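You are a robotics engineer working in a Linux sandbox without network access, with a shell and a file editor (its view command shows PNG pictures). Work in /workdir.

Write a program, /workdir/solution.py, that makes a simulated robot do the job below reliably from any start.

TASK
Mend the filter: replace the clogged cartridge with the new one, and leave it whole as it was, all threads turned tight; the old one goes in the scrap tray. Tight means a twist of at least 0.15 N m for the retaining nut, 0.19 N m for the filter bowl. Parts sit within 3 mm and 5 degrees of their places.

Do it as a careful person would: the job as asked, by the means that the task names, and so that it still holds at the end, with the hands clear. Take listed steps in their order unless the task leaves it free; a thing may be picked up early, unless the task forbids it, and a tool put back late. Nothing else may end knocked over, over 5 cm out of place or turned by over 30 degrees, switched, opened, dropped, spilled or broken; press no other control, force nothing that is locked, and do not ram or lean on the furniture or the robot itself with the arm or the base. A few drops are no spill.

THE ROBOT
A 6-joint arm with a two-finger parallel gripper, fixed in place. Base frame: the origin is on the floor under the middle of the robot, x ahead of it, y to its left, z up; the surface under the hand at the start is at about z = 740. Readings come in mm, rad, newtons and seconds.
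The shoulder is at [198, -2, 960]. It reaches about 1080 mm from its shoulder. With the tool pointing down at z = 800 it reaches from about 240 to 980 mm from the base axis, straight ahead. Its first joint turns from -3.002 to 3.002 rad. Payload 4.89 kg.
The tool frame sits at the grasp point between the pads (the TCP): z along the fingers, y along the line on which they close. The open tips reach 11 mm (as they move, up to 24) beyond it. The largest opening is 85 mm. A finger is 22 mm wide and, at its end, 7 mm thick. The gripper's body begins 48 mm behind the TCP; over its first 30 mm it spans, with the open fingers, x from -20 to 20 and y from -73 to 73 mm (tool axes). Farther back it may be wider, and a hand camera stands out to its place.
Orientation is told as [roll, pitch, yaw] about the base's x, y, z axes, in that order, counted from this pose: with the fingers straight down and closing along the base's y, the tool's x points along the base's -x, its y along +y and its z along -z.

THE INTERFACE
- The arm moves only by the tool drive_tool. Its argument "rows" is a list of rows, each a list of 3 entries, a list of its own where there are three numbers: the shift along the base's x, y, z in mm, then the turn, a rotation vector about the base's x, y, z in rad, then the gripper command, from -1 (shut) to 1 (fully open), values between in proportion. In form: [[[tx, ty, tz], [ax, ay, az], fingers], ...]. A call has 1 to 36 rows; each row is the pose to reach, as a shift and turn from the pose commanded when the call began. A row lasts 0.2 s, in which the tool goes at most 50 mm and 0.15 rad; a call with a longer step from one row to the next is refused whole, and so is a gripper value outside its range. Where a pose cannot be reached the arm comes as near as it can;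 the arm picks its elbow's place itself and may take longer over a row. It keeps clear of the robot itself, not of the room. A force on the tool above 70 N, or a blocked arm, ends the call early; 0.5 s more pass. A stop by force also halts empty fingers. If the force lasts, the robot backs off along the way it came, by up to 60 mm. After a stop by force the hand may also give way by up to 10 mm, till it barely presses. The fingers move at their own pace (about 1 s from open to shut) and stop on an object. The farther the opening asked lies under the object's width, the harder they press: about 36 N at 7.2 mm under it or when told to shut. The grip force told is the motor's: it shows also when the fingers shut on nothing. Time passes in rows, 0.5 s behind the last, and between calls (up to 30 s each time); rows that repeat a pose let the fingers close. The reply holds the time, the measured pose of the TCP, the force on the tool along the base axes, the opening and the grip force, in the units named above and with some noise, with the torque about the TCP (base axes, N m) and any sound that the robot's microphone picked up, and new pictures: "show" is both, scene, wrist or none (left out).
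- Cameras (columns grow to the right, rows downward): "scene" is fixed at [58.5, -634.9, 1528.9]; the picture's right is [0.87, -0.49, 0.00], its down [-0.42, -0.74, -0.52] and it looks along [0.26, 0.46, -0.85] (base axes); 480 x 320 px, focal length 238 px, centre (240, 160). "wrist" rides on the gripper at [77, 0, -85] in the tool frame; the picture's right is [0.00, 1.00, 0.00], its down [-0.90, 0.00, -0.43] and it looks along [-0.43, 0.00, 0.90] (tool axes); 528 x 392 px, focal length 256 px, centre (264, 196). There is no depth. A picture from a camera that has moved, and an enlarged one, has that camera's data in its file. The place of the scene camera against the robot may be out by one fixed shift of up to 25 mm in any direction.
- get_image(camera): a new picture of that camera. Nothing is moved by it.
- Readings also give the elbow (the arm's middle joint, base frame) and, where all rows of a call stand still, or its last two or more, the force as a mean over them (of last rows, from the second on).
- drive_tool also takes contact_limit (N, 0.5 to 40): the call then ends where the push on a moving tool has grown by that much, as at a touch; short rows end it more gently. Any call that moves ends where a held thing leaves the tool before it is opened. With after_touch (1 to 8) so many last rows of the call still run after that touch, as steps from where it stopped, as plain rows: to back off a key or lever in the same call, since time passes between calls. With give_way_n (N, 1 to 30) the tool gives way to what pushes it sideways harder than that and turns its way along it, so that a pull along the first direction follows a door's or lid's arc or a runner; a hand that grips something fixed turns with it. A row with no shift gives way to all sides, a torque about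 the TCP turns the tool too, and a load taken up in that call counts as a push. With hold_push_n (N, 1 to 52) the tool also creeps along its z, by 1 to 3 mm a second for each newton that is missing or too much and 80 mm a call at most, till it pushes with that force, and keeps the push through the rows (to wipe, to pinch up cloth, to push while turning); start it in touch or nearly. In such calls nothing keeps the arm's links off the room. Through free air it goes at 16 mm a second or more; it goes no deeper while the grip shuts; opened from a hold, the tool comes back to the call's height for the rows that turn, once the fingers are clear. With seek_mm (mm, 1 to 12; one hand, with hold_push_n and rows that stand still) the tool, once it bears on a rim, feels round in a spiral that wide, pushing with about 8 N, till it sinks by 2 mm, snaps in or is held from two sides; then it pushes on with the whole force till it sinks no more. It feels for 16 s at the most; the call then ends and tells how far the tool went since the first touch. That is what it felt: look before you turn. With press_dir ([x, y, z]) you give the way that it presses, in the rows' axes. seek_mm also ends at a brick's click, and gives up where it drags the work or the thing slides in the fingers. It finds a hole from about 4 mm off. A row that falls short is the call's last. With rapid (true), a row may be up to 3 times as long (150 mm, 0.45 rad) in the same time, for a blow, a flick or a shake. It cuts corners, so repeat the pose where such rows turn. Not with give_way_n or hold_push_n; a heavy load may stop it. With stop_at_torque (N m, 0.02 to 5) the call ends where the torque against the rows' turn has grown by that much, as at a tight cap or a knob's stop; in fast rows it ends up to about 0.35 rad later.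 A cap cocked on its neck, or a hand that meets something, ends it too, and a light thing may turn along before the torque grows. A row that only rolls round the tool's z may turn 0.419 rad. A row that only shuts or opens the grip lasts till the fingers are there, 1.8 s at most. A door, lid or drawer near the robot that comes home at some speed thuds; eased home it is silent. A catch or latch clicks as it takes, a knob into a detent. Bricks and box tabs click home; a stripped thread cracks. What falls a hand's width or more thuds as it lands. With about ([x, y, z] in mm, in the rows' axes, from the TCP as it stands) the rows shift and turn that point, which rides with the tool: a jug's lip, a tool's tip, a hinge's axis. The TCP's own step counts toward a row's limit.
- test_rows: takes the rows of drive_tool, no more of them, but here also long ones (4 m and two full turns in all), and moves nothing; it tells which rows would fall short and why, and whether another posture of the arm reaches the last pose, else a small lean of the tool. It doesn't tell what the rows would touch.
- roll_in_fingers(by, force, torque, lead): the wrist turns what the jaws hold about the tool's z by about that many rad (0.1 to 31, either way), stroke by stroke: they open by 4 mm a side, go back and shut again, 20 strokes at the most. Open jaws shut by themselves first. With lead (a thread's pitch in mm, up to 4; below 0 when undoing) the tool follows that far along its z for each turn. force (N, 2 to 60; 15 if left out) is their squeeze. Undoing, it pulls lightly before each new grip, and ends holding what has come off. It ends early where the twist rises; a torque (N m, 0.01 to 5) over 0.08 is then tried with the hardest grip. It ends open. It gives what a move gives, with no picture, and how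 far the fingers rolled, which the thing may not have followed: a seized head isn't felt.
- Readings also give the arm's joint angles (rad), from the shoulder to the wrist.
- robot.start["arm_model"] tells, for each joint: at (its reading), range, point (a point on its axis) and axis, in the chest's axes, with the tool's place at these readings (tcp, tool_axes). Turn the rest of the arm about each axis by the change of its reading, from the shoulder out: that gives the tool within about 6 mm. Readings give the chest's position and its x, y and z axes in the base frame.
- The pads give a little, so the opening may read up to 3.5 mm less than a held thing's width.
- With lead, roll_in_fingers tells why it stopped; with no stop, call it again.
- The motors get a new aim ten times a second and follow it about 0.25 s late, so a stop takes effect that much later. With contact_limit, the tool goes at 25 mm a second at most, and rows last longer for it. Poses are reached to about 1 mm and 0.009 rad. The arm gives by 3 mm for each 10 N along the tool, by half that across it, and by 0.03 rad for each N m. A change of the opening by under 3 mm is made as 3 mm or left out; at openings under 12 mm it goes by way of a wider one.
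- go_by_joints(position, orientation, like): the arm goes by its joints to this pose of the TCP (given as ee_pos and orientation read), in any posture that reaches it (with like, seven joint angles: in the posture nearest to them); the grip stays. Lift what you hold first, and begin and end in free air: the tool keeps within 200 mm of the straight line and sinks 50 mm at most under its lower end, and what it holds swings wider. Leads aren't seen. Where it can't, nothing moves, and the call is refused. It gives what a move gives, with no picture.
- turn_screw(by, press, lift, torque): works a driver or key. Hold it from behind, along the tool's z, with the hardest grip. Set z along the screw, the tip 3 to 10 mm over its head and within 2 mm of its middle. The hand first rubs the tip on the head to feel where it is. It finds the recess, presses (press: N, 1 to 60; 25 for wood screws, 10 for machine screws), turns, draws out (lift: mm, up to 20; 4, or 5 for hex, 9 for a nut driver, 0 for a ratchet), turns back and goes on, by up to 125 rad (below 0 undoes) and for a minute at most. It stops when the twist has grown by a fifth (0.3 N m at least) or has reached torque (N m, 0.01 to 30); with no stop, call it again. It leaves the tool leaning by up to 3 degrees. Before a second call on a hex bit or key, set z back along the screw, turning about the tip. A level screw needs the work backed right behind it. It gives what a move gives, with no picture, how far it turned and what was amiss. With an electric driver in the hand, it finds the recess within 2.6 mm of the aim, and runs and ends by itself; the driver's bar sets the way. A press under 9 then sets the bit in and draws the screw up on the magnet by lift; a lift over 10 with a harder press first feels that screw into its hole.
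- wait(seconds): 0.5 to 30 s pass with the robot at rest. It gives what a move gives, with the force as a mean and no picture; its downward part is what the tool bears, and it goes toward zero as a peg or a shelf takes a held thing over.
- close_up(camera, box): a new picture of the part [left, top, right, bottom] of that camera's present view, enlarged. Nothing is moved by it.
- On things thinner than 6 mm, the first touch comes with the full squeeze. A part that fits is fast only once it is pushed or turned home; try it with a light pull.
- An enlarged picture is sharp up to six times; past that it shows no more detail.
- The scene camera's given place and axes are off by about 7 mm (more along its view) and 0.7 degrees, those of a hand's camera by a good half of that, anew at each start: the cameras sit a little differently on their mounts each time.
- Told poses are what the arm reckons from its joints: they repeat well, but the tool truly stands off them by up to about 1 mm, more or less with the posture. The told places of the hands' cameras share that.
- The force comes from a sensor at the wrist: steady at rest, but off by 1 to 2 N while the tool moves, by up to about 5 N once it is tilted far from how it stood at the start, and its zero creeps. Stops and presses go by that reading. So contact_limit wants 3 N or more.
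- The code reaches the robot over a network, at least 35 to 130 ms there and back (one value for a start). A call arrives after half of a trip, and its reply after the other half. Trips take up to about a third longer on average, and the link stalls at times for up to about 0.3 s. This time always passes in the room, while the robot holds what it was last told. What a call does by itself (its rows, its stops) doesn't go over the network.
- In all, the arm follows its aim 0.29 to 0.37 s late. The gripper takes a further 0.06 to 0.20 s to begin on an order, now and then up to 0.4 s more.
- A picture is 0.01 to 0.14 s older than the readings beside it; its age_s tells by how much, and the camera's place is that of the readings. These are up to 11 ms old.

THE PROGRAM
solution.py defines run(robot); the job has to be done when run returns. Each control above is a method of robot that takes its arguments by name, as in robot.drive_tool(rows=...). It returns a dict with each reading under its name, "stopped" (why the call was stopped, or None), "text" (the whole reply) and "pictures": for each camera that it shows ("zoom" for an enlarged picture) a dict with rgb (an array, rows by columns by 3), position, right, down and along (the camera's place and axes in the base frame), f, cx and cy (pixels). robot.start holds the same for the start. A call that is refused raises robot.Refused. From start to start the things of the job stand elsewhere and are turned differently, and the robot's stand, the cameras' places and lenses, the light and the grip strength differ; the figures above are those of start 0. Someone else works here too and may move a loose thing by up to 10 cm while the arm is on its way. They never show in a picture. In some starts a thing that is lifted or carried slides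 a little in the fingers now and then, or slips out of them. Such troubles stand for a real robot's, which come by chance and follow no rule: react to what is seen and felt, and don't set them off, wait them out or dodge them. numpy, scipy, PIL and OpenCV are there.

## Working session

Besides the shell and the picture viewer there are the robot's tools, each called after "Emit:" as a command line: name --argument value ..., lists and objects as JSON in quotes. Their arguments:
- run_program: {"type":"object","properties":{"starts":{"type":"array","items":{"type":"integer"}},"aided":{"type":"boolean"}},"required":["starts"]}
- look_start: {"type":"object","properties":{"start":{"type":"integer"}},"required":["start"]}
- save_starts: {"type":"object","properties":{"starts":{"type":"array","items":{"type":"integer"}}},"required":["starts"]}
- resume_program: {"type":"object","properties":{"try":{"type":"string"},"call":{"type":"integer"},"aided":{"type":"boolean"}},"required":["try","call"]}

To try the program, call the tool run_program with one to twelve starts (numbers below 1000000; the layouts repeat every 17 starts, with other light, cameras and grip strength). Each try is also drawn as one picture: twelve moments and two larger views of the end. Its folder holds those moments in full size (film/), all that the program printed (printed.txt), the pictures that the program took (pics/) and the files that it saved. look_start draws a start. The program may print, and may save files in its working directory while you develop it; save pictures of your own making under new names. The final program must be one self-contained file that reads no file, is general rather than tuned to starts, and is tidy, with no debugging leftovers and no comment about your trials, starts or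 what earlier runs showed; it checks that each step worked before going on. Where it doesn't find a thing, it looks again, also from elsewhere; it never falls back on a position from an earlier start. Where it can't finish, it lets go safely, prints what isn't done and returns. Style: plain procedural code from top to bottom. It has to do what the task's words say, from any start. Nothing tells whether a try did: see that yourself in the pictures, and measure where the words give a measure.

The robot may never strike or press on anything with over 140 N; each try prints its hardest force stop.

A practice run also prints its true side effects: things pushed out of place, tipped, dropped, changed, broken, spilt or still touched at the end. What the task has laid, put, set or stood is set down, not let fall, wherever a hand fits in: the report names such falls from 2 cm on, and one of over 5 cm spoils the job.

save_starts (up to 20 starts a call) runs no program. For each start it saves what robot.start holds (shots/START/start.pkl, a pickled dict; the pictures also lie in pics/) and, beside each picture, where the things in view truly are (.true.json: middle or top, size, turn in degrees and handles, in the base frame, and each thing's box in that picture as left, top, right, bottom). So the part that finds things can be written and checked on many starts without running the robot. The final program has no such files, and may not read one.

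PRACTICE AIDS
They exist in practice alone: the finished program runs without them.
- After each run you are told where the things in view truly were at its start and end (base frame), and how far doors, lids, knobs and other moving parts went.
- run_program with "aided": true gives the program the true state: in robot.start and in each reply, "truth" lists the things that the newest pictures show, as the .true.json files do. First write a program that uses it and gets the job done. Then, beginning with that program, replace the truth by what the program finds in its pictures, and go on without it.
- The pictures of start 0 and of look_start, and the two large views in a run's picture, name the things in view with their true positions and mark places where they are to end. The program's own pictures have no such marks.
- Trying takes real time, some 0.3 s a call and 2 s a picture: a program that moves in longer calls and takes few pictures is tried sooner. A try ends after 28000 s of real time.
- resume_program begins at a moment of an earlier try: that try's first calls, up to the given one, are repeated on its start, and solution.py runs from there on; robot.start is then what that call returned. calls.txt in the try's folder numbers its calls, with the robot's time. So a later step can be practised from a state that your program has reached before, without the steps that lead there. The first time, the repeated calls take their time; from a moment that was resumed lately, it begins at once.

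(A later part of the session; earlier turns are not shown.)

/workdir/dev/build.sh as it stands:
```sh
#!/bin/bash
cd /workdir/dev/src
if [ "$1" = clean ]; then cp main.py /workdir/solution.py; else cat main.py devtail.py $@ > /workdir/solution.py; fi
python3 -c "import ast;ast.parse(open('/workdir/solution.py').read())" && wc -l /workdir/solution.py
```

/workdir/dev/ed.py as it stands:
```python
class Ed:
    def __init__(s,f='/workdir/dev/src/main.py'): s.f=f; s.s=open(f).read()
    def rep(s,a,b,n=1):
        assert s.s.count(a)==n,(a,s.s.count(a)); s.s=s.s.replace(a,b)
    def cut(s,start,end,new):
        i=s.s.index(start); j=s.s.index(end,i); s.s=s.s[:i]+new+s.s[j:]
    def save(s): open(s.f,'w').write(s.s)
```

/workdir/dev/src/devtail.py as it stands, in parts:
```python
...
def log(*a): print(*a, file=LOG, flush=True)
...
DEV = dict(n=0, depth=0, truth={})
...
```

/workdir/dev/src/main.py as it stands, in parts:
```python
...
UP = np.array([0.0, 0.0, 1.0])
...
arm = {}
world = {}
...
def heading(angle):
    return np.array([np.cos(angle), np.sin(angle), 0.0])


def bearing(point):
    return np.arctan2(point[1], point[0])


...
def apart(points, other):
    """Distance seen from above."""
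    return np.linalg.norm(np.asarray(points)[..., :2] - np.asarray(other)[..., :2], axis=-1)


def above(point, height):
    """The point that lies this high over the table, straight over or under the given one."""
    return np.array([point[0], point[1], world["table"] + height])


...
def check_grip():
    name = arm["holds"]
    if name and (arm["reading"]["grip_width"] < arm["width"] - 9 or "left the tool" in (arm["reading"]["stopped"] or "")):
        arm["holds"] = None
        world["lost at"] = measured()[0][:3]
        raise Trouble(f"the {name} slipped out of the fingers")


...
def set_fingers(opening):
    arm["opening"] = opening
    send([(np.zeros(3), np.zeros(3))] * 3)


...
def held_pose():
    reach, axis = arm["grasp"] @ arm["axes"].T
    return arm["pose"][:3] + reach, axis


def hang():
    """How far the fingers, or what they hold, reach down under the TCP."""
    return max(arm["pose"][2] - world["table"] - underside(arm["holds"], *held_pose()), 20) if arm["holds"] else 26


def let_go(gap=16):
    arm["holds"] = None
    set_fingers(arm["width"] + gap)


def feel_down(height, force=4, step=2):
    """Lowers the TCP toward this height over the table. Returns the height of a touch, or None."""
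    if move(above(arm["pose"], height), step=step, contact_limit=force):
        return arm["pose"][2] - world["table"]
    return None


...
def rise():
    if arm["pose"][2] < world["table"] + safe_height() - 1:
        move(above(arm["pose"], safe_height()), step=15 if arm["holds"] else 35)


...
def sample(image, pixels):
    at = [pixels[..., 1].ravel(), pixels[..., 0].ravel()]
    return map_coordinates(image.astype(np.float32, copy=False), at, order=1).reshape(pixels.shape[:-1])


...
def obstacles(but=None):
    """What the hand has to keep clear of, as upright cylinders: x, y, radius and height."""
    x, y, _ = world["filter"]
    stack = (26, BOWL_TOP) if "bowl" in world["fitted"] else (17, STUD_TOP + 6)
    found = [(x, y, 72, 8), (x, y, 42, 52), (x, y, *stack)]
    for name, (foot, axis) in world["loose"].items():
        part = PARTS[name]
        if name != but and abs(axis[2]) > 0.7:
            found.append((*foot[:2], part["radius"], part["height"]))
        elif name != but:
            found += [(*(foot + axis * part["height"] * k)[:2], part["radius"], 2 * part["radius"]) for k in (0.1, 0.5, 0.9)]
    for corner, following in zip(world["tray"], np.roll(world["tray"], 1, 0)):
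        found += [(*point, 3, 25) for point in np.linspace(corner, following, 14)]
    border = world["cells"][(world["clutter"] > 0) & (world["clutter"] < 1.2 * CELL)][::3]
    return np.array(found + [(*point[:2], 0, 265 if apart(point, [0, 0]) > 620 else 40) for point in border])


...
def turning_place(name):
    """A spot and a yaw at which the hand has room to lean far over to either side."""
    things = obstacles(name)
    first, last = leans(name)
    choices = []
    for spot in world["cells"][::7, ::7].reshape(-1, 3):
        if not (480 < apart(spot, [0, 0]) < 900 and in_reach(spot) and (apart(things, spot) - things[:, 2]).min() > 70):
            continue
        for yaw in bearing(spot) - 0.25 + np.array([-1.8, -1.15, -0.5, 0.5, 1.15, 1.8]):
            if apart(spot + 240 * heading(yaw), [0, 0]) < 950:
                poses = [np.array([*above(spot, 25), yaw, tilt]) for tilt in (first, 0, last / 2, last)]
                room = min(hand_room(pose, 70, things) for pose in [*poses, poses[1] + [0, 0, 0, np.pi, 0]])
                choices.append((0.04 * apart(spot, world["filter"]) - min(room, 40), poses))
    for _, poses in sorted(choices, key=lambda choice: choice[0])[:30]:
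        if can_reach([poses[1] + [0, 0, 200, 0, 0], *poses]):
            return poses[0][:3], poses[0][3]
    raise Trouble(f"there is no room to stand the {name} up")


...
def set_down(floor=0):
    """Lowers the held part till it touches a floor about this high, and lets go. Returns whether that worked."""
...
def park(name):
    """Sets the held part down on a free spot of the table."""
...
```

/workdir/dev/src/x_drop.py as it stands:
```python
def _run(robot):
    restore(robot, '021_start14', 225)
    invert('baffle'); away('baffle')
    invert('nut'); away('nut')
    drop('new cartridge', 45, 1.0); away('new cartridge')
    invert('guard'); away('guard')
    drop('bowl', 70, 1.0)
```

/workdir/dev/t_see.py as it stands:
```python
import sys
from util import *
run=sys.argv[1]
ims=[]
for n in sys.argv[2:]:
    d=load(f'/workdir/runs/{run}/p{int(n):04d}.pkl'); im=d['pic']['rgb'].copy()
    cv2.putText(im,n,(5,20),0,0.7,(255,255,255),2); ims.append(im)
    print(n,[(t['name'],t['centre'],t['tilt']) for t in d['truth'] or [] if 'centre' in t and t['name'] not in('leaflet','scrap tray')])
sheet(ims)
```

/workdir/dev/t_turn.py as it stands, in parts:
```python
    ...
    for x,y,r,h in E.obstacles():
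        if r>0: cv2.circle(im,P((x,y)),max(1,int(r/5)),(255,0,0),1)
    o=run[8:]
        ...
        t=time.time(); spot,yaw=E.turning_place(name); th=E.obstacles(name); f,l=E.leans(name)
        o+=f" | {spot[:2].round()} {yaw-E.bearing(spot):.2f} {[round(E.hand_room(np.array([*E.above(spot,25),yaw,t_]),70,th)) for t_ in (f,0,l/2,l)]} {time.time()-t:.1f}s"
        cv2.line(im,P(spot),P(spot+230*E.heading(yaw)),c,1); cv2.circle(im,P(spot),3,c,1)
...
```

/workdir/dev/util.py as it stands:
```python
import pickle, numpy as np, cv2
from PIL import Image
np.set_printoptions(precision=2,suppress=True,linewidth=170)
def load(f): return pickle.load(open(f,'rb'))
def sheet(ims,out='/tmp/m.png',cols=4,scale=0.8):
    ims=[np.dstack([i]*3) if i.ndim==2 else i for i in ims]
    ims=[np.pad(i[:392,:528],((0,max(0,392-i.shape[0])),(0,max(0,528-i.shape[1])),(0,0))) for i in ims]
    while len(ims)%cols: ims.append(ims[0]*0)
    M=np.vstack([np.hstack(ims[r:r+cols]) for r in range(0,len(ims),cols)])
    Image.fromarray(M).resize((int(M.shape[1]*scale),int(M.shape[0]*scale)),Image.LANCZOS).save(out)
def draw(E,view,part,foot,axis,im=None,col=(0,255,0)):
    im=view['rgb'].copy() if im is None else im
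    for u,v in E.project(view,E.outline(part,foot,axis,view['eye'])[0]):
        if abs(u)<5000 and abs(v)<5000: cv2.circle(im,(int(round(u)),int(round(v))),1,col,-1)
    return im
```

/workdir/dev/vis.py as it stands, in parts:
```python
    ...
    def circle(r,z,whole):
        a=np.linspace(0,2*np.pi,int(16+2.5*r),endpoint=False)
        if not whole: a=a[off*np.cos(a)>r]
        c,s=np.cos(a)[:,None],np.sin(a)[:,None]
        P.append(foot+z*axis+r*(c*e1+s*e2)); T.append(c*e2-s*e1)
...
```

View /workdir/runs/023_start14/film.png

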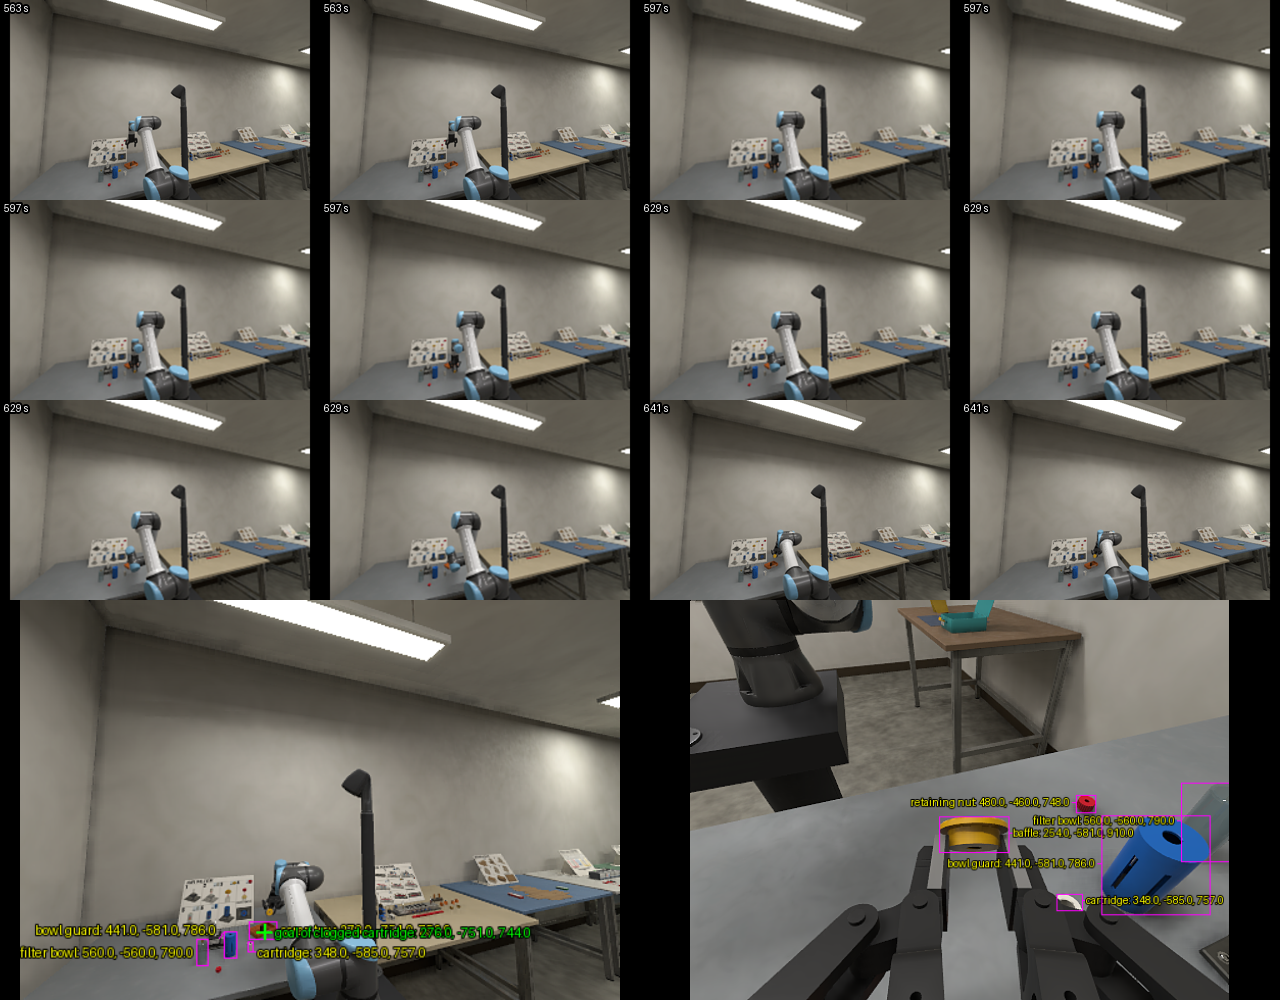

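```bash
cd /workdir/dev; cat > /tmp/e3.py <<'E'
import sys; sys.path.insert(0,'/workdir/dev')
from ed import Ed
e=Ed()
e.rep('''    balls = [(77, 0, -92, 24), (45, 0, -100, 20), (0, 0, -70, 24), (0, 0, -110, 42), (0, 0, -170, 45), (0, 0, -242, 60)]
''','''    balls = [(0, 0, -242, 60), (77, 0, -92, 24), (45, 0, -100, 20), (0, 0, -70, 24)]
    balls += [(0, 0, z, 47) for z in (-110, -140, -170, -200)]
''')
e.rep('''    wrist = centres[5] - 100 * heading(bearing(centres[5]) - 0.25)
    centres = np.vstack([centres, wrist, wrist - 127 * heading(bearing(centres[5]) - 0.25 + np.pi / 2)])
''','''    forearm = bearing(centres[0]) - 0.25
    wrist = centres[0] - 100 * heading(forearm)
    centres = np.vstack([centres, wrist, wrist - 127 * heading(forearm + np.pi / 2)])
''')
e.rep('''                poses = [np.array([*above(spot, 25), yaw, tilt]) for tilt in (first, 0, last / 2, last)]
''','''                poses = [np.array([*above(spot + 20 * tilt * heading(yaw), 25), yaw, tilt]) for tilt in (first, 0, last / 2, last)]
''')
e.rep('return poses[0][:3], poses[0][3]','return poses[1][:3], poses[1][3]')
e.save()
E
python3 /tmp/e3.py; python3 t_turn.py
```

```text
016_start1 | [ 240. -475.] -1.40 [49, 49, 50, 44] 2.1s | [ 520. -440.] 0.25 [43, 32, 30, -5] 2.2s
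016_start10 | [510. 169.] -1.40 [49, 56, 48, 45] 3.0s | [335. 554.] 0.25 [42, 40, 28, 29] 3.9s
020_start0 | [ 390. -460.] -1.40 [27, 30, 29, 8] 1.5s | [ 460. -460.] 0.90 [27, 21, 1, -6] 1.6s
020_start11 | [ 660. -599.] 1.55 [4, 9, 24, 29] 1.1s | [ 660. -599.] 1.55 [6, 9, 26, 13] 0.7s
020_start13 | [404. 410.] -2.05 [13, 19, 34, 20] 2.4s | [404. 410.] 0.90 [30, 25, 7, 8] 2.1s
020_start16 | [ 395. -526.] 0.90 [43, 34, 28, 14] 2.2s | [ 360. -526.] 0.90 [11, 41, 31, -6] 1.0s
020_start3 | [ 320. -530.] 1.55 [36, 41, 42, 22] 1.6s | [ 355. -530.] 1.55 [24, 35, 22, 9] 1.5s
020_start8 | [ 549. -425.] 0.25 [63, 52, 67, 48] 2.1s | [ 549. -425.] 0.25 [53, 52, 76, 37] 2.6s
021_start12 | [370. 310.] -2.05 [34, 49, 59, 40] 1.9s | [335. 555.] 0.25 [42, 50, 29, 48] 2.7s
021_start14 | [ 394. -474.] -2.05 [18, 20, 33, 20] 2.3s | [ 394. -474.] 0.90 [14, 25, 11, -5] 2.2s
021_start15 | [  51. -670.] 0.25 [56, 71, 77, 51] 3.0s | [  51. -705.] 0.25 [73, 63, 60, 41] 2.7s
021_start19 | [ 519. -441.] 0.25 [42, 31, 34, 18] 2.2s | [ 519. -441.] 0.25 [43, 31, 39, 13] 2.2s
021_start22 | [335. 346.] -2.05 [47, 55, 56, 39] 2.4s | [335. 556.] 0.25 [43, 40, 29, 29] 2.7s
021_start23 | [371. 411.] -2.05 [41, 47, 37, 19] 1.7s | [336. 586.] 0.25 [40, 21, 26, -16] 2.3s
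021_start4 | [ 394. -475.] -2.05 [31, 32, 37, 24] 1.3s | [ 534. -405.] 0.25 [11, 3, 6, -10] 1.4s
021_start7 | [ 255. -706.] -0.75 [39, 64, 65, 45] 2.4s | [ 570. -391.] 0.25 [42, 20, 34, 7] 2.3s
021_start8 | [ 269. -670.] -0.75 [24, 37, 17, 30] 1.8s | [ 269. -635.] -0.75 [1, 50, 14, 40] 2.1s
021_start9 | [441. 205.] -1.40 [41, 46, 45, 37] 4.2s | [686.  65.] 0.25 [43, 47, 67, 66] 4.0s
```

View /tmp/m.png

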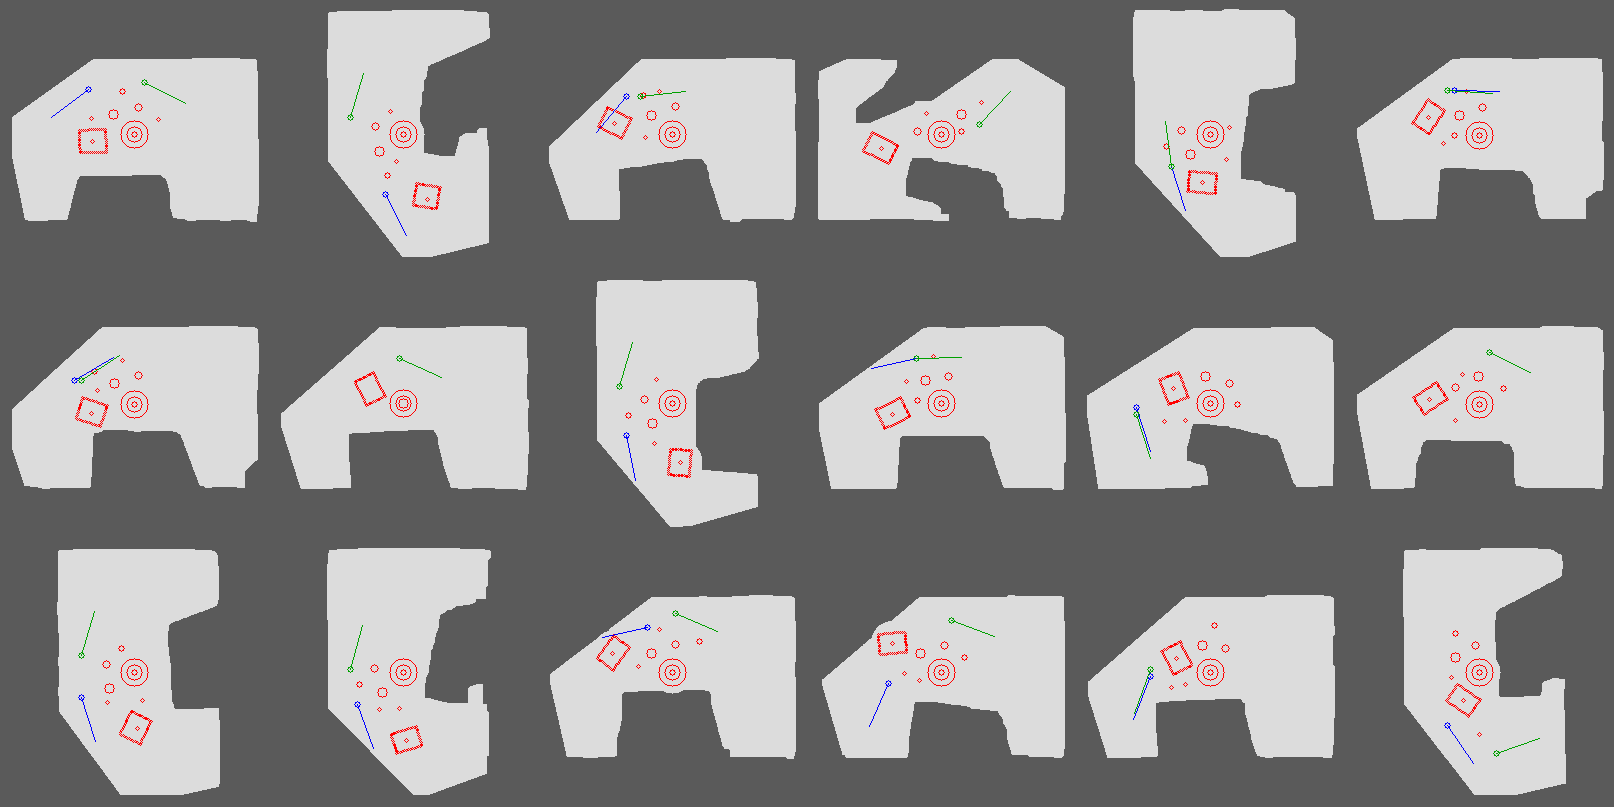

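```bash
cd /workdir/dev; cat > /tmp/e4.py <<'E'
import sys; sys.path.insert(0,'/workdir/dev')
from ed import Ed
e=Ed()
e.rep('''    return np.array(found + [(*point[:2], 0, 265 if apart(point, [0, 0]) > 620 else 40) for point in border])
''','''    behind = (border - world["filter"]) @ heading(bearing(world["filter"])) > -120
    return np.array(found + [(*point[:2], 0, 265 if tall else -40) for point, tall in zip(border, behind)])
''')
e.rep('''    """What the hand has to keep clear of, as upright cylinders: x, y, radius and height."""
''','''    """What the hand has to keep clear of, as upright cylinders: x, y, radius and height.

    The bare table is taken to end in an edge toward the robot, and in tall things behind the filter.
    """
''')
e.rep('heading(yaw), [0, 0]) < 950','heading(yaw), [0, 0]) < 990')
e.save()
s=open('t_turn.py').read().replace("E.above(spot,25),yaw","E.above(spot+20*t_*E.heading(yaw),25),yaw").replace("        if r>0: cv2","        if r==0 and h>0: cv2.circle(im,P((x,y)),1,(255,160,0),1)\n        if r>0: cv2")
open('t_turn.py','w').write(s)
E
python3 /tmp/e4.py; python3 t_turn.py
```

```text
016_start1 | [ 660. -580.] 1.55 [46, 90, 104, 38] 3.2s | [ 415. -440.] -2.05 [47, 53, 52, 45] 3.3s
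016_start10 | [335. 449.] 0.90 [46, 48, 45, 52] 3.5s | [335. 414.] 0.90 [40, 57, 51, 53] 3.7s
020_start0 | [ 600. -355.] 1.55 [42, 70, 69, 67] 1.5s | [ 180. -775.] -1.40 [52, 107, 125, 61] 1.4s
020_start11 | [ 625. -424.] 0.25 [45, 40, 51, 43] 1.1s | [  -5. -634.] -0.75 [46, 62, 68, 65] 0.9s
020_start13 | [334. 655.] 0.25 [44, 50, 70, 48] 2.1s | [334. 655.] 0.25 [47, 50, 73, 50] 2.9s
020_start16 | [ 465. -491.] -2.05 [44, 52, 56, 47] 1.6s | [  80. -736.] 0.25 [54, 58, 63, 71] 1.4s
020_start3 | [ 530. -390.] 0.90 [51, 67, 58, 52] 2.0s | [ 390. -460.] 1.55 [48, 63, 56, 40] 2.1s
020_start8 | [ 619. -495.] 0.90 [41, 50, 51, 57] 4.1s | [ 654. -495.] 0.90 [39, 68, 71, 42] 3.0s
021_start12 | [370. 625.] 0.25 [53, 83, 98, 94] 2.6s | [335. 415.] 0.90 [57, 58, 47, 51] 2.6s
021_start14 | [ 429. -439.] -2.05 [64, 47, 42, 48] 2.0s | [ 604. -404.] 0.25 [51, 61, 64, 54] 1.3s
021_start15 | [ 576. -425.] 0.25 [50, 44, 54, 40] 3.5s | [ 576. -425.] 0.25 [56, 44, 56, 51] 3.8s
021_start19 | [ 554. -441.] 0.25 [50, 53, 69, 63] 2.5s | [ 554. -441.] 0.25 [53, 53, 73, 73] 2.5s
021_start22 | [335. 451.] 0.90 [45, 48, 46, 52] 3.7s | [335. 416.] 0.90 [40, 56, 52, 53] 3.3s
021_start23 | [336. 656.] 0.25 [44, 50, 68, 44] 2.1s | [336. 656.] 0.25 [47, 50, 55, 51] 2.4s
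021_start4 | [ 464. -440.] -2.05 [46, 50, 55, 43] 1.5s | [ 604. -440.] 0.25 [50, 45, 62, 61] 1.5s
021_start7 | [ 290. -741.] -0.75 [53, 50, 45, 52] 2.9s | [ 605. -391.] 0.25 [48, 45, 65, 67] 2.7s
021_start8 | [ 479. -355.] -2.05 [53, 61, 62, 47] 1.7s | [ 479. -355.] 0.90 [57, 61, 60, 44] 2.2s
021_start9 | [371. 415.] 0.90 [39, 57, 62, 43] 4.5s | [336. 415.] 0.90 [47, 65, 65, 63] 4.1s
```

View /tmp/m.png

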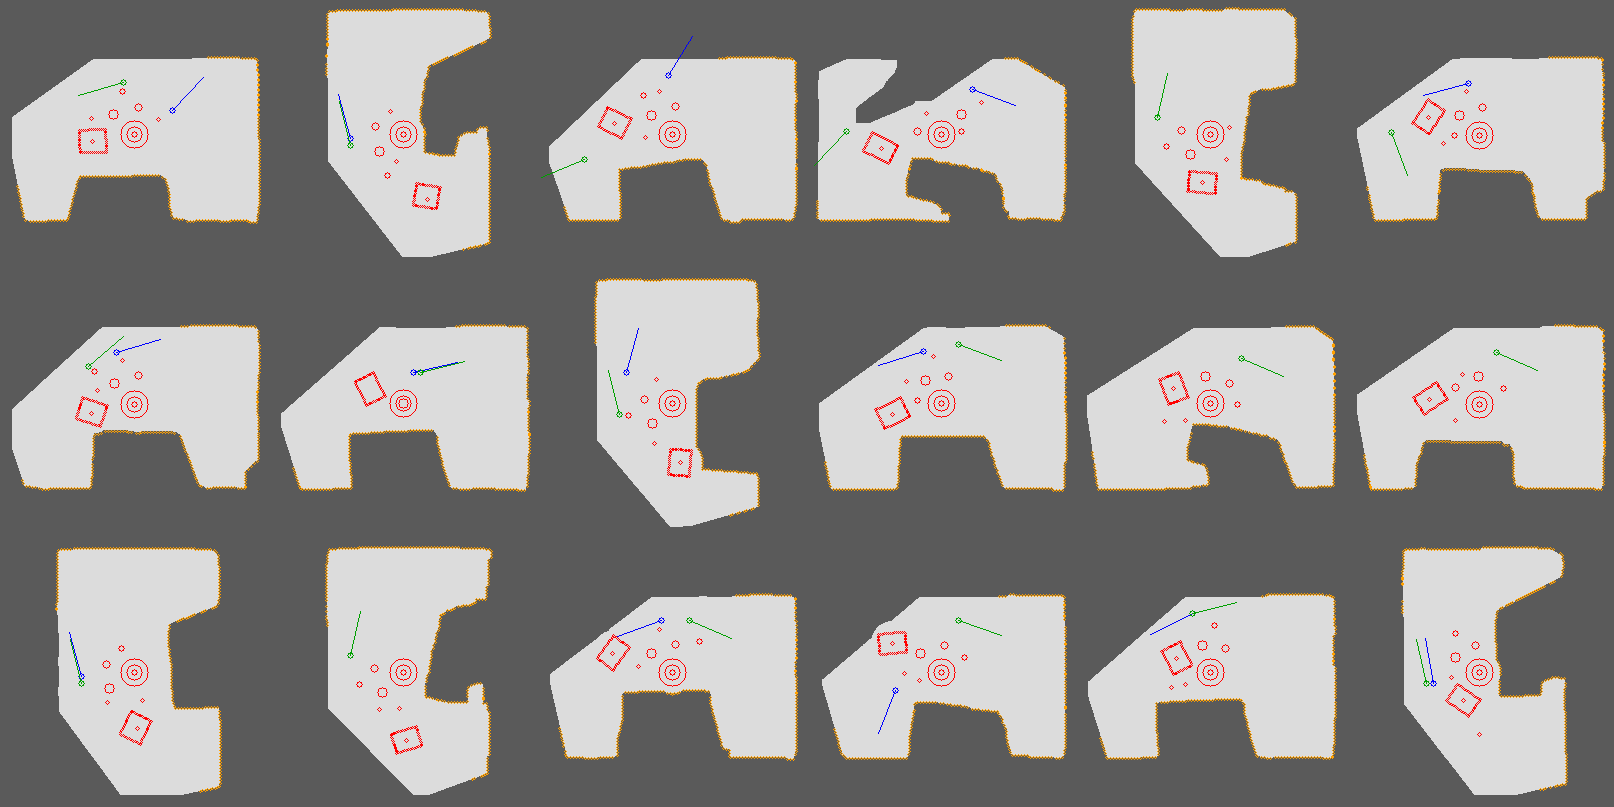

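```bash
cd /workdir/dev; ./build.sh x_resume.py x_drop.py
```

```text
1261 /workdir/solution.py
```

Emit:
resume_program --try "021_start14" --call 225 --aided true

```text
start 14: the program ran to its end; ended at 1243 s after 284 calls; force stops 0; side effects: af guard is still touched; picture: runs/024_start14/film.png
truly, at the start (base frame, mm): cartridge middle [348.0, -585.0, 757.0], turned 100.0 degrees; filter bowl middle [520.0, -700.0, 840.0], turned 180.0 degrees; bowl guard middle [520.0, -700.0, 836.0], turned 180.0 degrees; clogged cartridge middle [520.0, -700.0, 824.0], turned 180.0 degrees; scrap tray top [276.0, -750.0, 744.0], turned -155.0 degrees
truly, at the end (base frame, mm): cartridge middle [320.0, -601.0, 757.0], turned -126.0 degrees; baffle middle [380.0, -680.0, 745.0], turned 11.0 degrees; filter bowl middle [560.0, -560.0, 790.0], turned -40.0 degrees; bowl guard middle [569.0, -402.0, 898.0], turned -3.0 degrees; clogged cartridge middle [276.0, -750.0, 761.0], turned 164.0 degrees; scrap tray top [276.0, -750.0, 744.0], turned -155.0 degrees
invert baffle -> [-378.   77.    4.] tilt 180 | up [-393.   70.    4.] tilt 0 24
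invert nut -> [-89. 260.   7.] tilt 180 | up [-88. 262.   7.] tilt 0 43
drop new cartridge 45 1.0 -> [-225.  167.   13.] tilt 90 | up [-225.  167.   16.] tilt 180 24
Traceback (most recent call last):
  File "solution.py", line 1200, in run
    try: _run(Spy(robot))
         ~~~~^^^^^^^^^^^^
  File "solution.py", line 1260, in _run
    invert('guard'); away('guard')
    ~~~~~~^^^^^^^^^
  File "solution.py", line 1247, in invert
    foot, axis = world['loose'][name]
                 ~~~~~~~~~~~~~~^^^^^^
KeyError: 'guard'

calls 284 cpu 31
```

```bash
cd /workdir; tail -32 runs/024_start14/log.txt | grep -v "< fit" | cut -c1-220; grep -n -A3 "resting_pose view.*new cartridge" runs/024_start14/log.txt | grep close_up
```

```text
       > set_down 
 270       drive n13 t1205.3 p[585.3, -382.4, 778.2] o[0.005, 1.047, 0.936] F[-2.3, 1.4, -3.4] Tz0.31 w50.5 g31.2 {'contact_limit': 4}  
 270          HELD bowl guard [12.96  0.79 -6.16] tilt 90
 271       drive n19 t1207.9 p[585.5, -382.6, 765.5] o[0.005, 1.047, 0.937] F[-2.5, 1.2, -1.9] Tz0.34 w50.5 g30.9 {'contact_limit': 4} stopped in row 9: the force on the tool changed by as much as was aske 
 271          HELD bowl guard [12.78 -0.3  -5.87] tilt 90
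         < feel_down  24.80
 272     drive n3 t1209.7 p[585.6, -382.6, 765.5] o[0.005, 1.047, 0.936] F[-2.8, 1.4, -2.7] Tz0.35 w66.4 g0.0   
 272        TRUTH bowl guard [567.0, -402.0, 766.0] yaw -37.0 tilt 90
 273     drive n7 t1211.8 p[584.6, -381.9, 915.6] o[0.005, 1.047, 0.936] F[-2.3, 1.5, -2.9] Tz0.3 w66.7 g0.0   
       < set_down  True
     > turn_over guard 0.93
 274   drive n11 t1214.8 p[569.5, -402.8, 916.1] o[-0.005, -0.002, 0.932] F[0.1, 0.6, -1.4] Tz0.0 w69.7 g0.1   
 275   drive n7 t1217.0 p[569.6, -402.8, 916.2] o[0.003, -0.524, 0.932] F[1.2, 0.0, -0.2] Tz0.1 w69.7 g0.0   
 276     drive n24 t1222.6 p[569.5, -403.1, 821.4] o[0.003, -0.524, 0.932] F[1.3, -0.4, 0.8] Tz0.12 w69.7 g0.0 {'contact_limit': 4}  
 277     drive n15 t1226.4 p[569.8, -403.2, 770.5] o[0.003, -0.522, 0.932] F[1.1, -0.3, 0.4] Tz0.12 w69.7 g0.0 {'contact_limit': 4}  
 278   drive n3 t1229.0 p[569.8, -403.4, 770.8] o[0.003, -0.523, 0.932] F[1.0, 0.6, 3.1] Tz0.12 w50.8 g31.4   
 278      TRUTH bowl guard [570.0, -404.0, 765.0] yaw -36.0 tilt 90
 279   drive n11 t1232.0 p[569.7, -403.6, 786.4] o[0.003, -0.523, 0.932] F[1.5, -0.3, -1.0] Tz0.12 w50.8 g31.4 {'contact_limit': 15}  
 279      HELD bowl guard [  2.12   0.1  -23.99] tilt 90
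 280   drive n4 t1233.7 p[569.5, -403.0, 840.6] o[0.003, -0.523, 0.932] F[1.0, -0.2, -0.4] Tz0.09 w50.8 g31.7   
 280      HELD bowl guard [  3.06   0.39 -24.3 ] tilt 90
 281   drive n15 t1237.4 p[569.8, -402.9, 840.8] o[-0.002, 1.051, 0.93] F[-2.6, 1.3, -2.7] Tz0.33 w50.8 g31.5   
 281      HELD bowl guard [  2.64  -0.2  -24.79] tilt 180
 282   drive n3 t1238.8 p[572.2, -399.7, 840.4] o[-0.002, 1.051, 0.93] F[-2.6, 1.2, -3.4] Tz0.32 w50.8 g31.4   
 282      HELD bowl guard [  3.18   0.   -24.65] tilt 180
       > set_down 
 283       drive n10 t1240.5 p[572.3, -399.0, 824.5] o[0.0, 1.051, 0.93] F[-2.7, 1.0, -3.2] Tz0.32 w50.5 g30.7 {'contact_limit': 4} stopped in row 5: the force on the tool changed by as much as was aske 
 283          HELD bowl guard [-31.54   0.05  -6.6 ] tilt 180
         < feel_down  83.80
 284     drive n10 t1243.3 p[572.0, -398.8, 935.9] o[-0.002, 1.051, 0.93] F[-2.3, 1.7, -3.1] Tz0.31 w50.5 g30.5   
 284        HELD bowl guard [-30.73   0.54  -6.39] tilt 180
       < set_down  False
455- 185         close_up [226, 131, 318, 199]
495- 206         close_up [225, 128, 318, 197]
547- 224         close_up [224, 130, 317, 199]
```

```bash
cd /workdir/dev; cat > /tmp/e5.py <<'E'
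import sys; sys.path.insert(0,'/workdir/dev')
from ed import Ed
e=Ed()
e.cut('def set_down(','def park(','''def set_down(floor=0):
    """Lowers the held part till it touches a floor about this high, and lets go. Returns whether that worked.

    After an early touch it is kept. Either something was in the way or it has slid down, as the next try will show.
    """
    expected = floor + hang()
    touch = feel_down(expected + 12, step=6)
    if touch is None:
        touch = feel_down(5)
    if touch is not None:
        arm["grasp"][0] -= (touch - expected) * UP @ arm["axes"]
        if touch < expected + 20:
            world["loose"][arm["holds"]] = held_pose()
            let_go()
    rise()
    return not arm["holds"]


''')
e.save()
E
python3 /tmp/e5.py; grep -n "close_up" ../runs/024_start14/log.txt | awk '{printf "%s ",$2}'; python3 t_see.py 024_start14 185 206 207 224 33 34 35 | cut -c1-200
```

```text
3 9 22 42 60 65 78 83 96 130 148 149 167 172 185 190 206 207 224 229 242 247 260 185 [('cartridge', [348.0, -585.0, 757.0], 0), ('baffle', [380.0, -680.0, 745.0], 0), ('retaining nut', [461.0, -460.0, 748.0], 0), ('filter bowl', [560.0, -560.0, 790.0], 0), ('bowl guard', [441.0, -
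206 [('cartridge', [294.0, -532.0, 754.0], 90), ('baffle', [380.0, -680.0, 745.0], 0), ('retaining nut', [461.0, -460.0, 748.0], 0), ('filter bowl', [560.0, -560.0, 790.0], 0), ('bowl guard', [441.0, 
207 [('cartridge', [294.0, -532.0, 754.0], 90), ('baffle', [380.0, -680.0, 745.0], 0), ('retaining nut', [461.0, -460.0, 748.0], 0), ('filter bowl', [560.0, -560.0, 790.0], 0), ('bowl guard', [441.0, 
224 [('cartridge', [294.0, -532.0, 757.0], 180), ('baffle', [380.0, -680.0, 745.0], 0), ('retaining nut', [461.0, -460.0, 748.0], 0), ('filter bowl', [560.0, -560.0, 790.0], 0), ('bowl guard', [441.0,Traceback (most recent call last):
  File "/workdir/dev/t_see.py", line 6, in <module>
    d=load(f'/workdir/runs/{run}/p{int(n):04d}.pkl'); im=d['pic']['rgb'].copy()
  File "/workdir/dev/util.py", line 4, in load
    def load(f): return pickle.load(open(f,'rb'))
                                    ~~~~^^^^^^^^
FileNotFoundError: [Errno 2] No such file or directory: '/workdir/runs/024_start14/p0033.pkl'
```

```bash
cd /workdir/dev; python3 t_see.py 024_start14 185 207 224 229 42 60 130 149 >/dev/null
```

```text
(no output)
```

View /tmp/m.png

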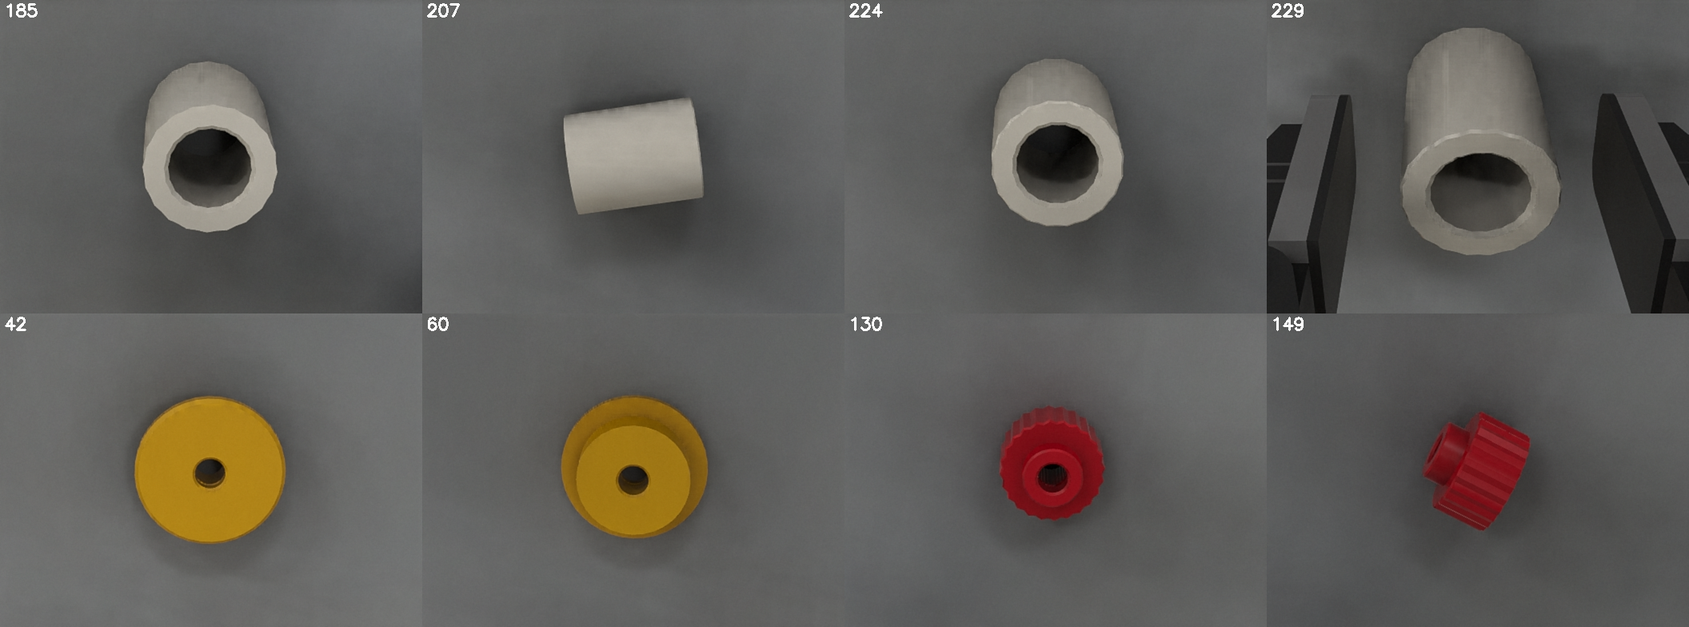

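```bash
cd /workdir/dev; cat > src/x_fault.py <<'E'
import random
FAULT = dict(plan=None, step=None, moves=0)
_move, _keep = move, keep_trying
def keep_trying(step, name):
    if FAULT['plan'] is None:
        rnd = FAULT['rnd'] = random.Random(int(world['correction'][0] * 1e6))
        jobs = [(s, n) for s in (0, 1) for n in ('guard', 'bowl', 'nut', 'baffle', ('old cartridge', 'new cartridge')[s])]
        FAULT['plan'] = {job: (rnd.choice((0, 1, 1)), rnd.uniform(0.25, 1)) for job in rnd.sample(jobs, 3)}
    FAULT.update(step=(int(step is build), name), moves=0)
    return _keep(step, name)
def move(place=None, yaw=None, tilt=None, step=35.0, turn=0.13, **limits):
    job = FAULT['step']
    if arm['holds'] and job in (FAULT['plan'] or {}) and not limits and place is not None and np.linalg.norm(place - arm['pose'][:3]) > 30:
        k, part = FAULT['plan'][job]
        if FAULT['moves'] == k:
            del FAULT['plan'][job]
            _move(arm['pose'][:3] + part * (place - arm['pose'][:3]), step=step)
            print('FAULT', job, np.round(arm['pose'][:3] - above(world['filter'], 0)), 'call', DEV['n']); log('FAULT')
            set_fingers(arm['width'] + 6); set_fingers(0); check_grip()
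        FAULT['moves'] += 1
    return _move(place, yaw, tilt, step, turn, **limits)
E
./build.sh x_fault.py
```

```text
1228 /workdir/solution.py
```

Emit:
run_program --starts '[21,24,25,26,28,29]' --aided true

```text
start 21: the program ran to its end; ended at 1384 s after 519 calls; force stops 0; side effects: none; picture: runs/025_start21/film.png
truly, at the start (base frame, mm): cartridge middle [351.0, -665.0, 757.0], turned -132.0 degrees; bowl guard middle [520.0, -700.0, 836.0], turned 180.0 degrees; scrap tray top [223.0, -602.0, 744.0], turned 54.0 degrees; scrap tray middle [223.0, -602.0, 752.0], turned 54.0 degrees
truly, at the end (base frame, mm): cartridge middle [383.0, -700.0, 757.0], turned -175.0 degrees; baffle middle [520.0, -700.0, 846.0], turned -180.0 degrees; retaining nut middle [520.0, -700.0, 860.0], turned -180.0 degrees; filter bowl middle [499.0, -578.0, 762.0], turned -155.0 degrees; bowl guard middle [569.0, -551.0, 786.0], turned 150.0 degrees; clogged cartridge middle [520.0, -700.0, 824.0], turned 180.0 degrees; leaflet middle [484.0, -898.0, 873.0], turned -178.0 degrees
FAULT (0, 'guard') [-92.  92. 245.] call 38
Trying again: the guard slipped out of the fingers.
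Trying again: the arm cannot reach the place.
Trying again: the arm cannot reach the place.
Trying again: the arm cannot reach the place.
Trying again: the arm cannot reach the place.
Trying again: the arm cannot reach the place.
FAULT (0, 'bowl') [-51.  51. 232.] call 136
Trying again: the bowl slipped out of the fingers.
Trying again: the bowl is nowhere to be seen.
Trying again: the bowl is nowhere to be seen.
Trying again: the bowl is nowhere to be seen.
Trying again: the bowl is nowhere to be seen.
Trying again: the bowl is nowhere to be seen.
Trying again: the bowl is nowhere to be seen.
Trying again: the bowl is nowhere to be seen.
Stopped because the bowl is nowhere to be seen. Not done: taking off the bowl, taking off the nut, taking off the baffle, taking off the old cartridge, fitting the new cartridge, fitting the baffle, fitting the nut, fitting the bowl, fitting the guard.
calls 519 cpu 725

start 24: the program ran to its end; ended at 657 s after 289 calls; force stops 0; side effects: none; picture: runs/025_start24/film.png
truly, at the start (base frame, mm): cartridge middle [414.0, -685.0, 757.0], turned 143.0 degrees; bowl guard middle [520.0, -650.0, 836.0], turned 180.0 degrees; scrap tray top [276.0, -503.0, 744.0], turned -175.0 degrees
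truly, at the end (base frame, mm): cartridge middle [414.0, -685.0, 757.0], turned 143.0 degrees; baffle middle [520.0, -650.0, 846.0], turned -180.0 degrees; retaining nut middle [354.0, -573.0, 750.0], turned -81.0 degrees; filter bowl middle [539.0, -511.0, 790.0], turned 30.0 degrees; bowl guard middle [419.0, -551.0, 786.0], turned 179.0 degrees; clogged cartridge middle [520.0, -650.0, 824.0], turned -180.0 degrees; scrap tray top [276.0, -502.0, 744.0], turned -174.0 degrees; scrap tray middle [276.0, -502.0, 752.0], turned -174.0 degrees
FAULT (0, 'bowl') [ 20. 139. 222.] call 88
Trying again: the bowl slipped out of the fingers.
FAULT (0, 'nut') [-121.    0.  176.] call 186
Trying again: the nut slipped out of the fingers.
Trying again: something is in the way of the nut.
Trying again: something is in the way of the nut.
Trying again: something is in the way of the nut.
Trying again: something is in the way of the nut.
Trying again: something is in the way of the nut.
Trying again: something is in the way of the nut.
Trying again: something is in the way of the nut.
Stopped because something is in the way of the nut. Not done: taking off the nut, taking off the baffle, taking off the old cartridge, fitting the new cartridge, fitting the baffle, fitting the nut, fitting the bowl, fitting the guard.
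calls 289 cpu 70

start 25: the program ran to its end; ended at 1200 s after 501 calls; force stops 0; side effects: af worn was dropped, not set down; picture: runs/025_start25/film.png
truly, at the start (base frame, mm): cartridge middle [380.0, -724.0, 757.0], turned -69.0 degrees; bowl guard middle [570.0, -650.0, 836.0], turned 180.0 degrees; clogged cartridge middle [570.0, -650.0, 824.0], turned 180.0 degrees; scrap tray top [403.0, -577.0, 744.0], turned -63.0 degrees
truly, at the end (base frame, mm): retaining nut middle [570.0, -650.0, 860.0], turned 77.0 degrees; filter bowl middle [570.0, -650.0, 840.0], turned 130.0 degrees; bowl guard middle [570.0, -650.0, 836.0], turned -179.0 degrees; clogged cartridge middle [412.0, -578.0, 761.0], turned 161.0 degrees; scrap tray top [403.0, -577.0, 744.0], turned -63.0 degrees; leaflet middle [514.0, -895.0, 873.0], turned -178.0 degrees; scrap tray middle [403.0, -577.0, 752.0], turned -63.0 degrees
FAULT (0, 'baffle') [ 12. 145. 178.] call 200
Trying again: the baffle slipped out of the fingers.
FAULT (0, 'old cartridge') [-158.   72.  214.] call 217
Trying again: the old cartridge slipped out of the fingers.
Trying again: the baffle is no longer where it was.
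Trying again: the baffle is no longer where it was.
Trying again: the baffle is no longer where it was.
FAULT (1, 'bowl') [ 81. 120. 150.] call 404
Trying again: the bowl slipped out of the fingers.
The filter has its new cartridge and is whole and tight; the old one is in the tray.
calls 501 cpu 31

start 26: the program ran to its end; ended at 857 s after 387 calls; force stops 0; side effects: none; picture: runs/025_start26/film.png
truly, at the start (base frame, mm): cartridge middle [602.0, 162.0, 757.0], turned -29.0 degrees; filter bowl middle [600.0, 470.0, 840.0], turned -90.0 degrees; bowl guard middle [600.0, 470.0, 836.0], turned -90.0 degrees; scrap tray top [522.0, 331.0, 744.0], turned -35.0 degrees; scrap tray middle [522.0, 331.0, 752.0], turned -35.0 degrees
truly, at the end (base frame, mm): cartridge middle [600.0, 470.0, 824.0], turned -6.0 degrees; baffle middle [484.0, 440.0, 745.0], turned -1.0 degrees; retaining nut middle [380.0, 390.0, 748.0], turned -149.0 degrees; filter bowl middle [459.0, 470.0, 790.0], turned 47.0 degrees; bowl guard middle [446.0, 589.0, 786.0], turned -156.0 degrees; clogged cartridge middle [520.0, 325.0, 761.0], turned -96.0 degrees; scrap tray top [519.0, 326.0, 744.0], turned -31.0 degrees; scrap tray middle [519.0, 326.0, 752.0], turned -31.0 degrees; leaflet middle [791.0, 564.0, 873.0], turned -88.0 degrees
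FAULT (0, 'guard') [-40.   6. 245.] call 38
Trying again: the guard slipped out of the fingers.
Trying again: the guard slipped out of the fingers.
FAULT (0, 'baffle') [  0.   0. 158.] call 256
Trying again: the baffle slipped out of the fingers.
FAULT (1, 'baffle') [-28. -28. 178.] call 324
Trying again: the baffle slipped out of the fingers.
Trying again: something is in the way of the baffle.
Trying again: something is in the way of the baffle.
Trying again: something is in the way of the baffle.
Trying again: something is in the way of the baffle.
Trying again: something is in the way of the baffle.
Trying again: something is in the way of the baffle.
Trying again: something is in the way of the baffle.
Stopped because something is in the way of the baffle. Not done: fitting the baffle, fitting the nut, fitting the bowl, fitting the guard.
calls 387 cpu 60

start 28: the program ran to its end; ended at 723 s after 364 calls; force stops 0; side effects: af nut on the floor; picture: runs/025_start28/film.png
truly, at the start (base frame, mm): cartridge middle [398.0, -544.0, 757.0], turned -18.0 degrees; filter bowl middle [470.0, -650.0, 840.0], turned 180.0 degrees; bowl guard middle [470.0, -650.0, 836.0], turned 180.0 degrees; scrap tray top [174.0, -715.0, 744.0], turned 154.0 degrees; scrap tray middle [174.0, -715.0, 752.0], turned 154.0 degrees
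truly, at the end (base frame, mm): cartridge middle [399.0, -544.0, 757.0], turned -18.0 degrees; baffle middle [470.0, -650.0, 846.0], turned -180.0 degrees; filter bowl middle [330.0, -610.0, 790.0], turned -56.0 degrees; bowl guard middle [470.0, -509.0, 786.0], turned -173.0 degrees; clogged cartridge middle [470.0, -650.0, 824.0], turned -180.0 degrees; leaflet middle [508.0, -901.0, 873.0], turned 166.0 degrees
FAULT (0, 'nut') [-92. 105. 176.] call 185
Trying again: the nut slipped out of the fingers.
Trying again: the nut is nowhere to be seen.
Trying again: the nut is nowhere to be seen.
Trying again: the nut is nowhere to be seen.
Trying again: the nut is nowhere to be seen.
Trying again: the nut is nowhere to be seen.
Trying again: the nut is nowhere to be seen.
Trying again: the nut is nowhere to be seen.
Stopped because the nut is nowhere to be seen. Not done: taking off the nut, taking off the baffle, taking off the old cartridge, fitting the new cartridge, fitting the baffle, fitting the nut, fitting the bowl, fitting the guard.
calls 364 cpu 19

start 29: the program ran to its end; ended at 941 s after 392 calls; force stops 0; side effects: none; picture: runs/025_start29/film.png
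truly, at the start (base frame, mm): cartridge middle [513.0, 273.0, 757.0], turned 53.0 degrees; filter bowl middle [600.0, 470.0, 840.0], turned -90.0 degrees; bowl guard middle [600.0, 470.0, 836.0], turned -90.0 degrees; scrap tray top [641.0, 176.0, 744.0], turned -94.0 degrees
truly, at the end (base frame, mm): cartridge middle [539.0, 379.0, 753.0], turned 26.0 degrees; baffle middle [342.0, 386.0, 745.0], turned -74.0 degrees; retaining nut middle [520.0, 589.0, 748.0], turned -178.0 degrees; filter bowl middle [460.0, 489.0, 790.0], turned 50.0 degrees; bowl guard middle [499.0, 369.0, 786.0], turned -91.0 degrees; clogged cartridge middle [641.0, 174.0, 758.0], turned -74.0 degrees; scrap tray top [641.0, 176.0, 744.0], turned -94.0 degrees; leaflet middle [819.0, 354.0, 873.0], turned -91.0 degrees; scrap tray middle [641.0, 176.0, 752.0], turned -94.0 degrees
FAULT (0, 'baffle') [-57. -16. 178.] call 201
Trying again: the baffle slipped out of the fingers.
FAULT (0, 'old cartridge') [  19. -156.  202.] call 253
Trying again: the old cartridge slipped out of the fingers.
FAULT (1, 'new cartridge') [ -46. -105.  187.] call 293
Trying again: the new cartridge slipped out of the fingers.
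Trying again: something is in the way of the new cartridge.
Trying again: something is in the way of the new cartridge.
Trying again: something is in the way of the new cartridge.
Trying again: something is in the way of the new cartridge.
Trying again: something is in the way of the new cartridge.
Trying again: something is in the way of the new cartridge.
Trying again: something is in the way of the new cartridge.
Stopped because something is in the way of the new cartridge. Not done: fitting the new cartridge, fitting the baffle, fitting the nut, fitting the bowl, fitting the guard.
calls 392 cpu 116
```

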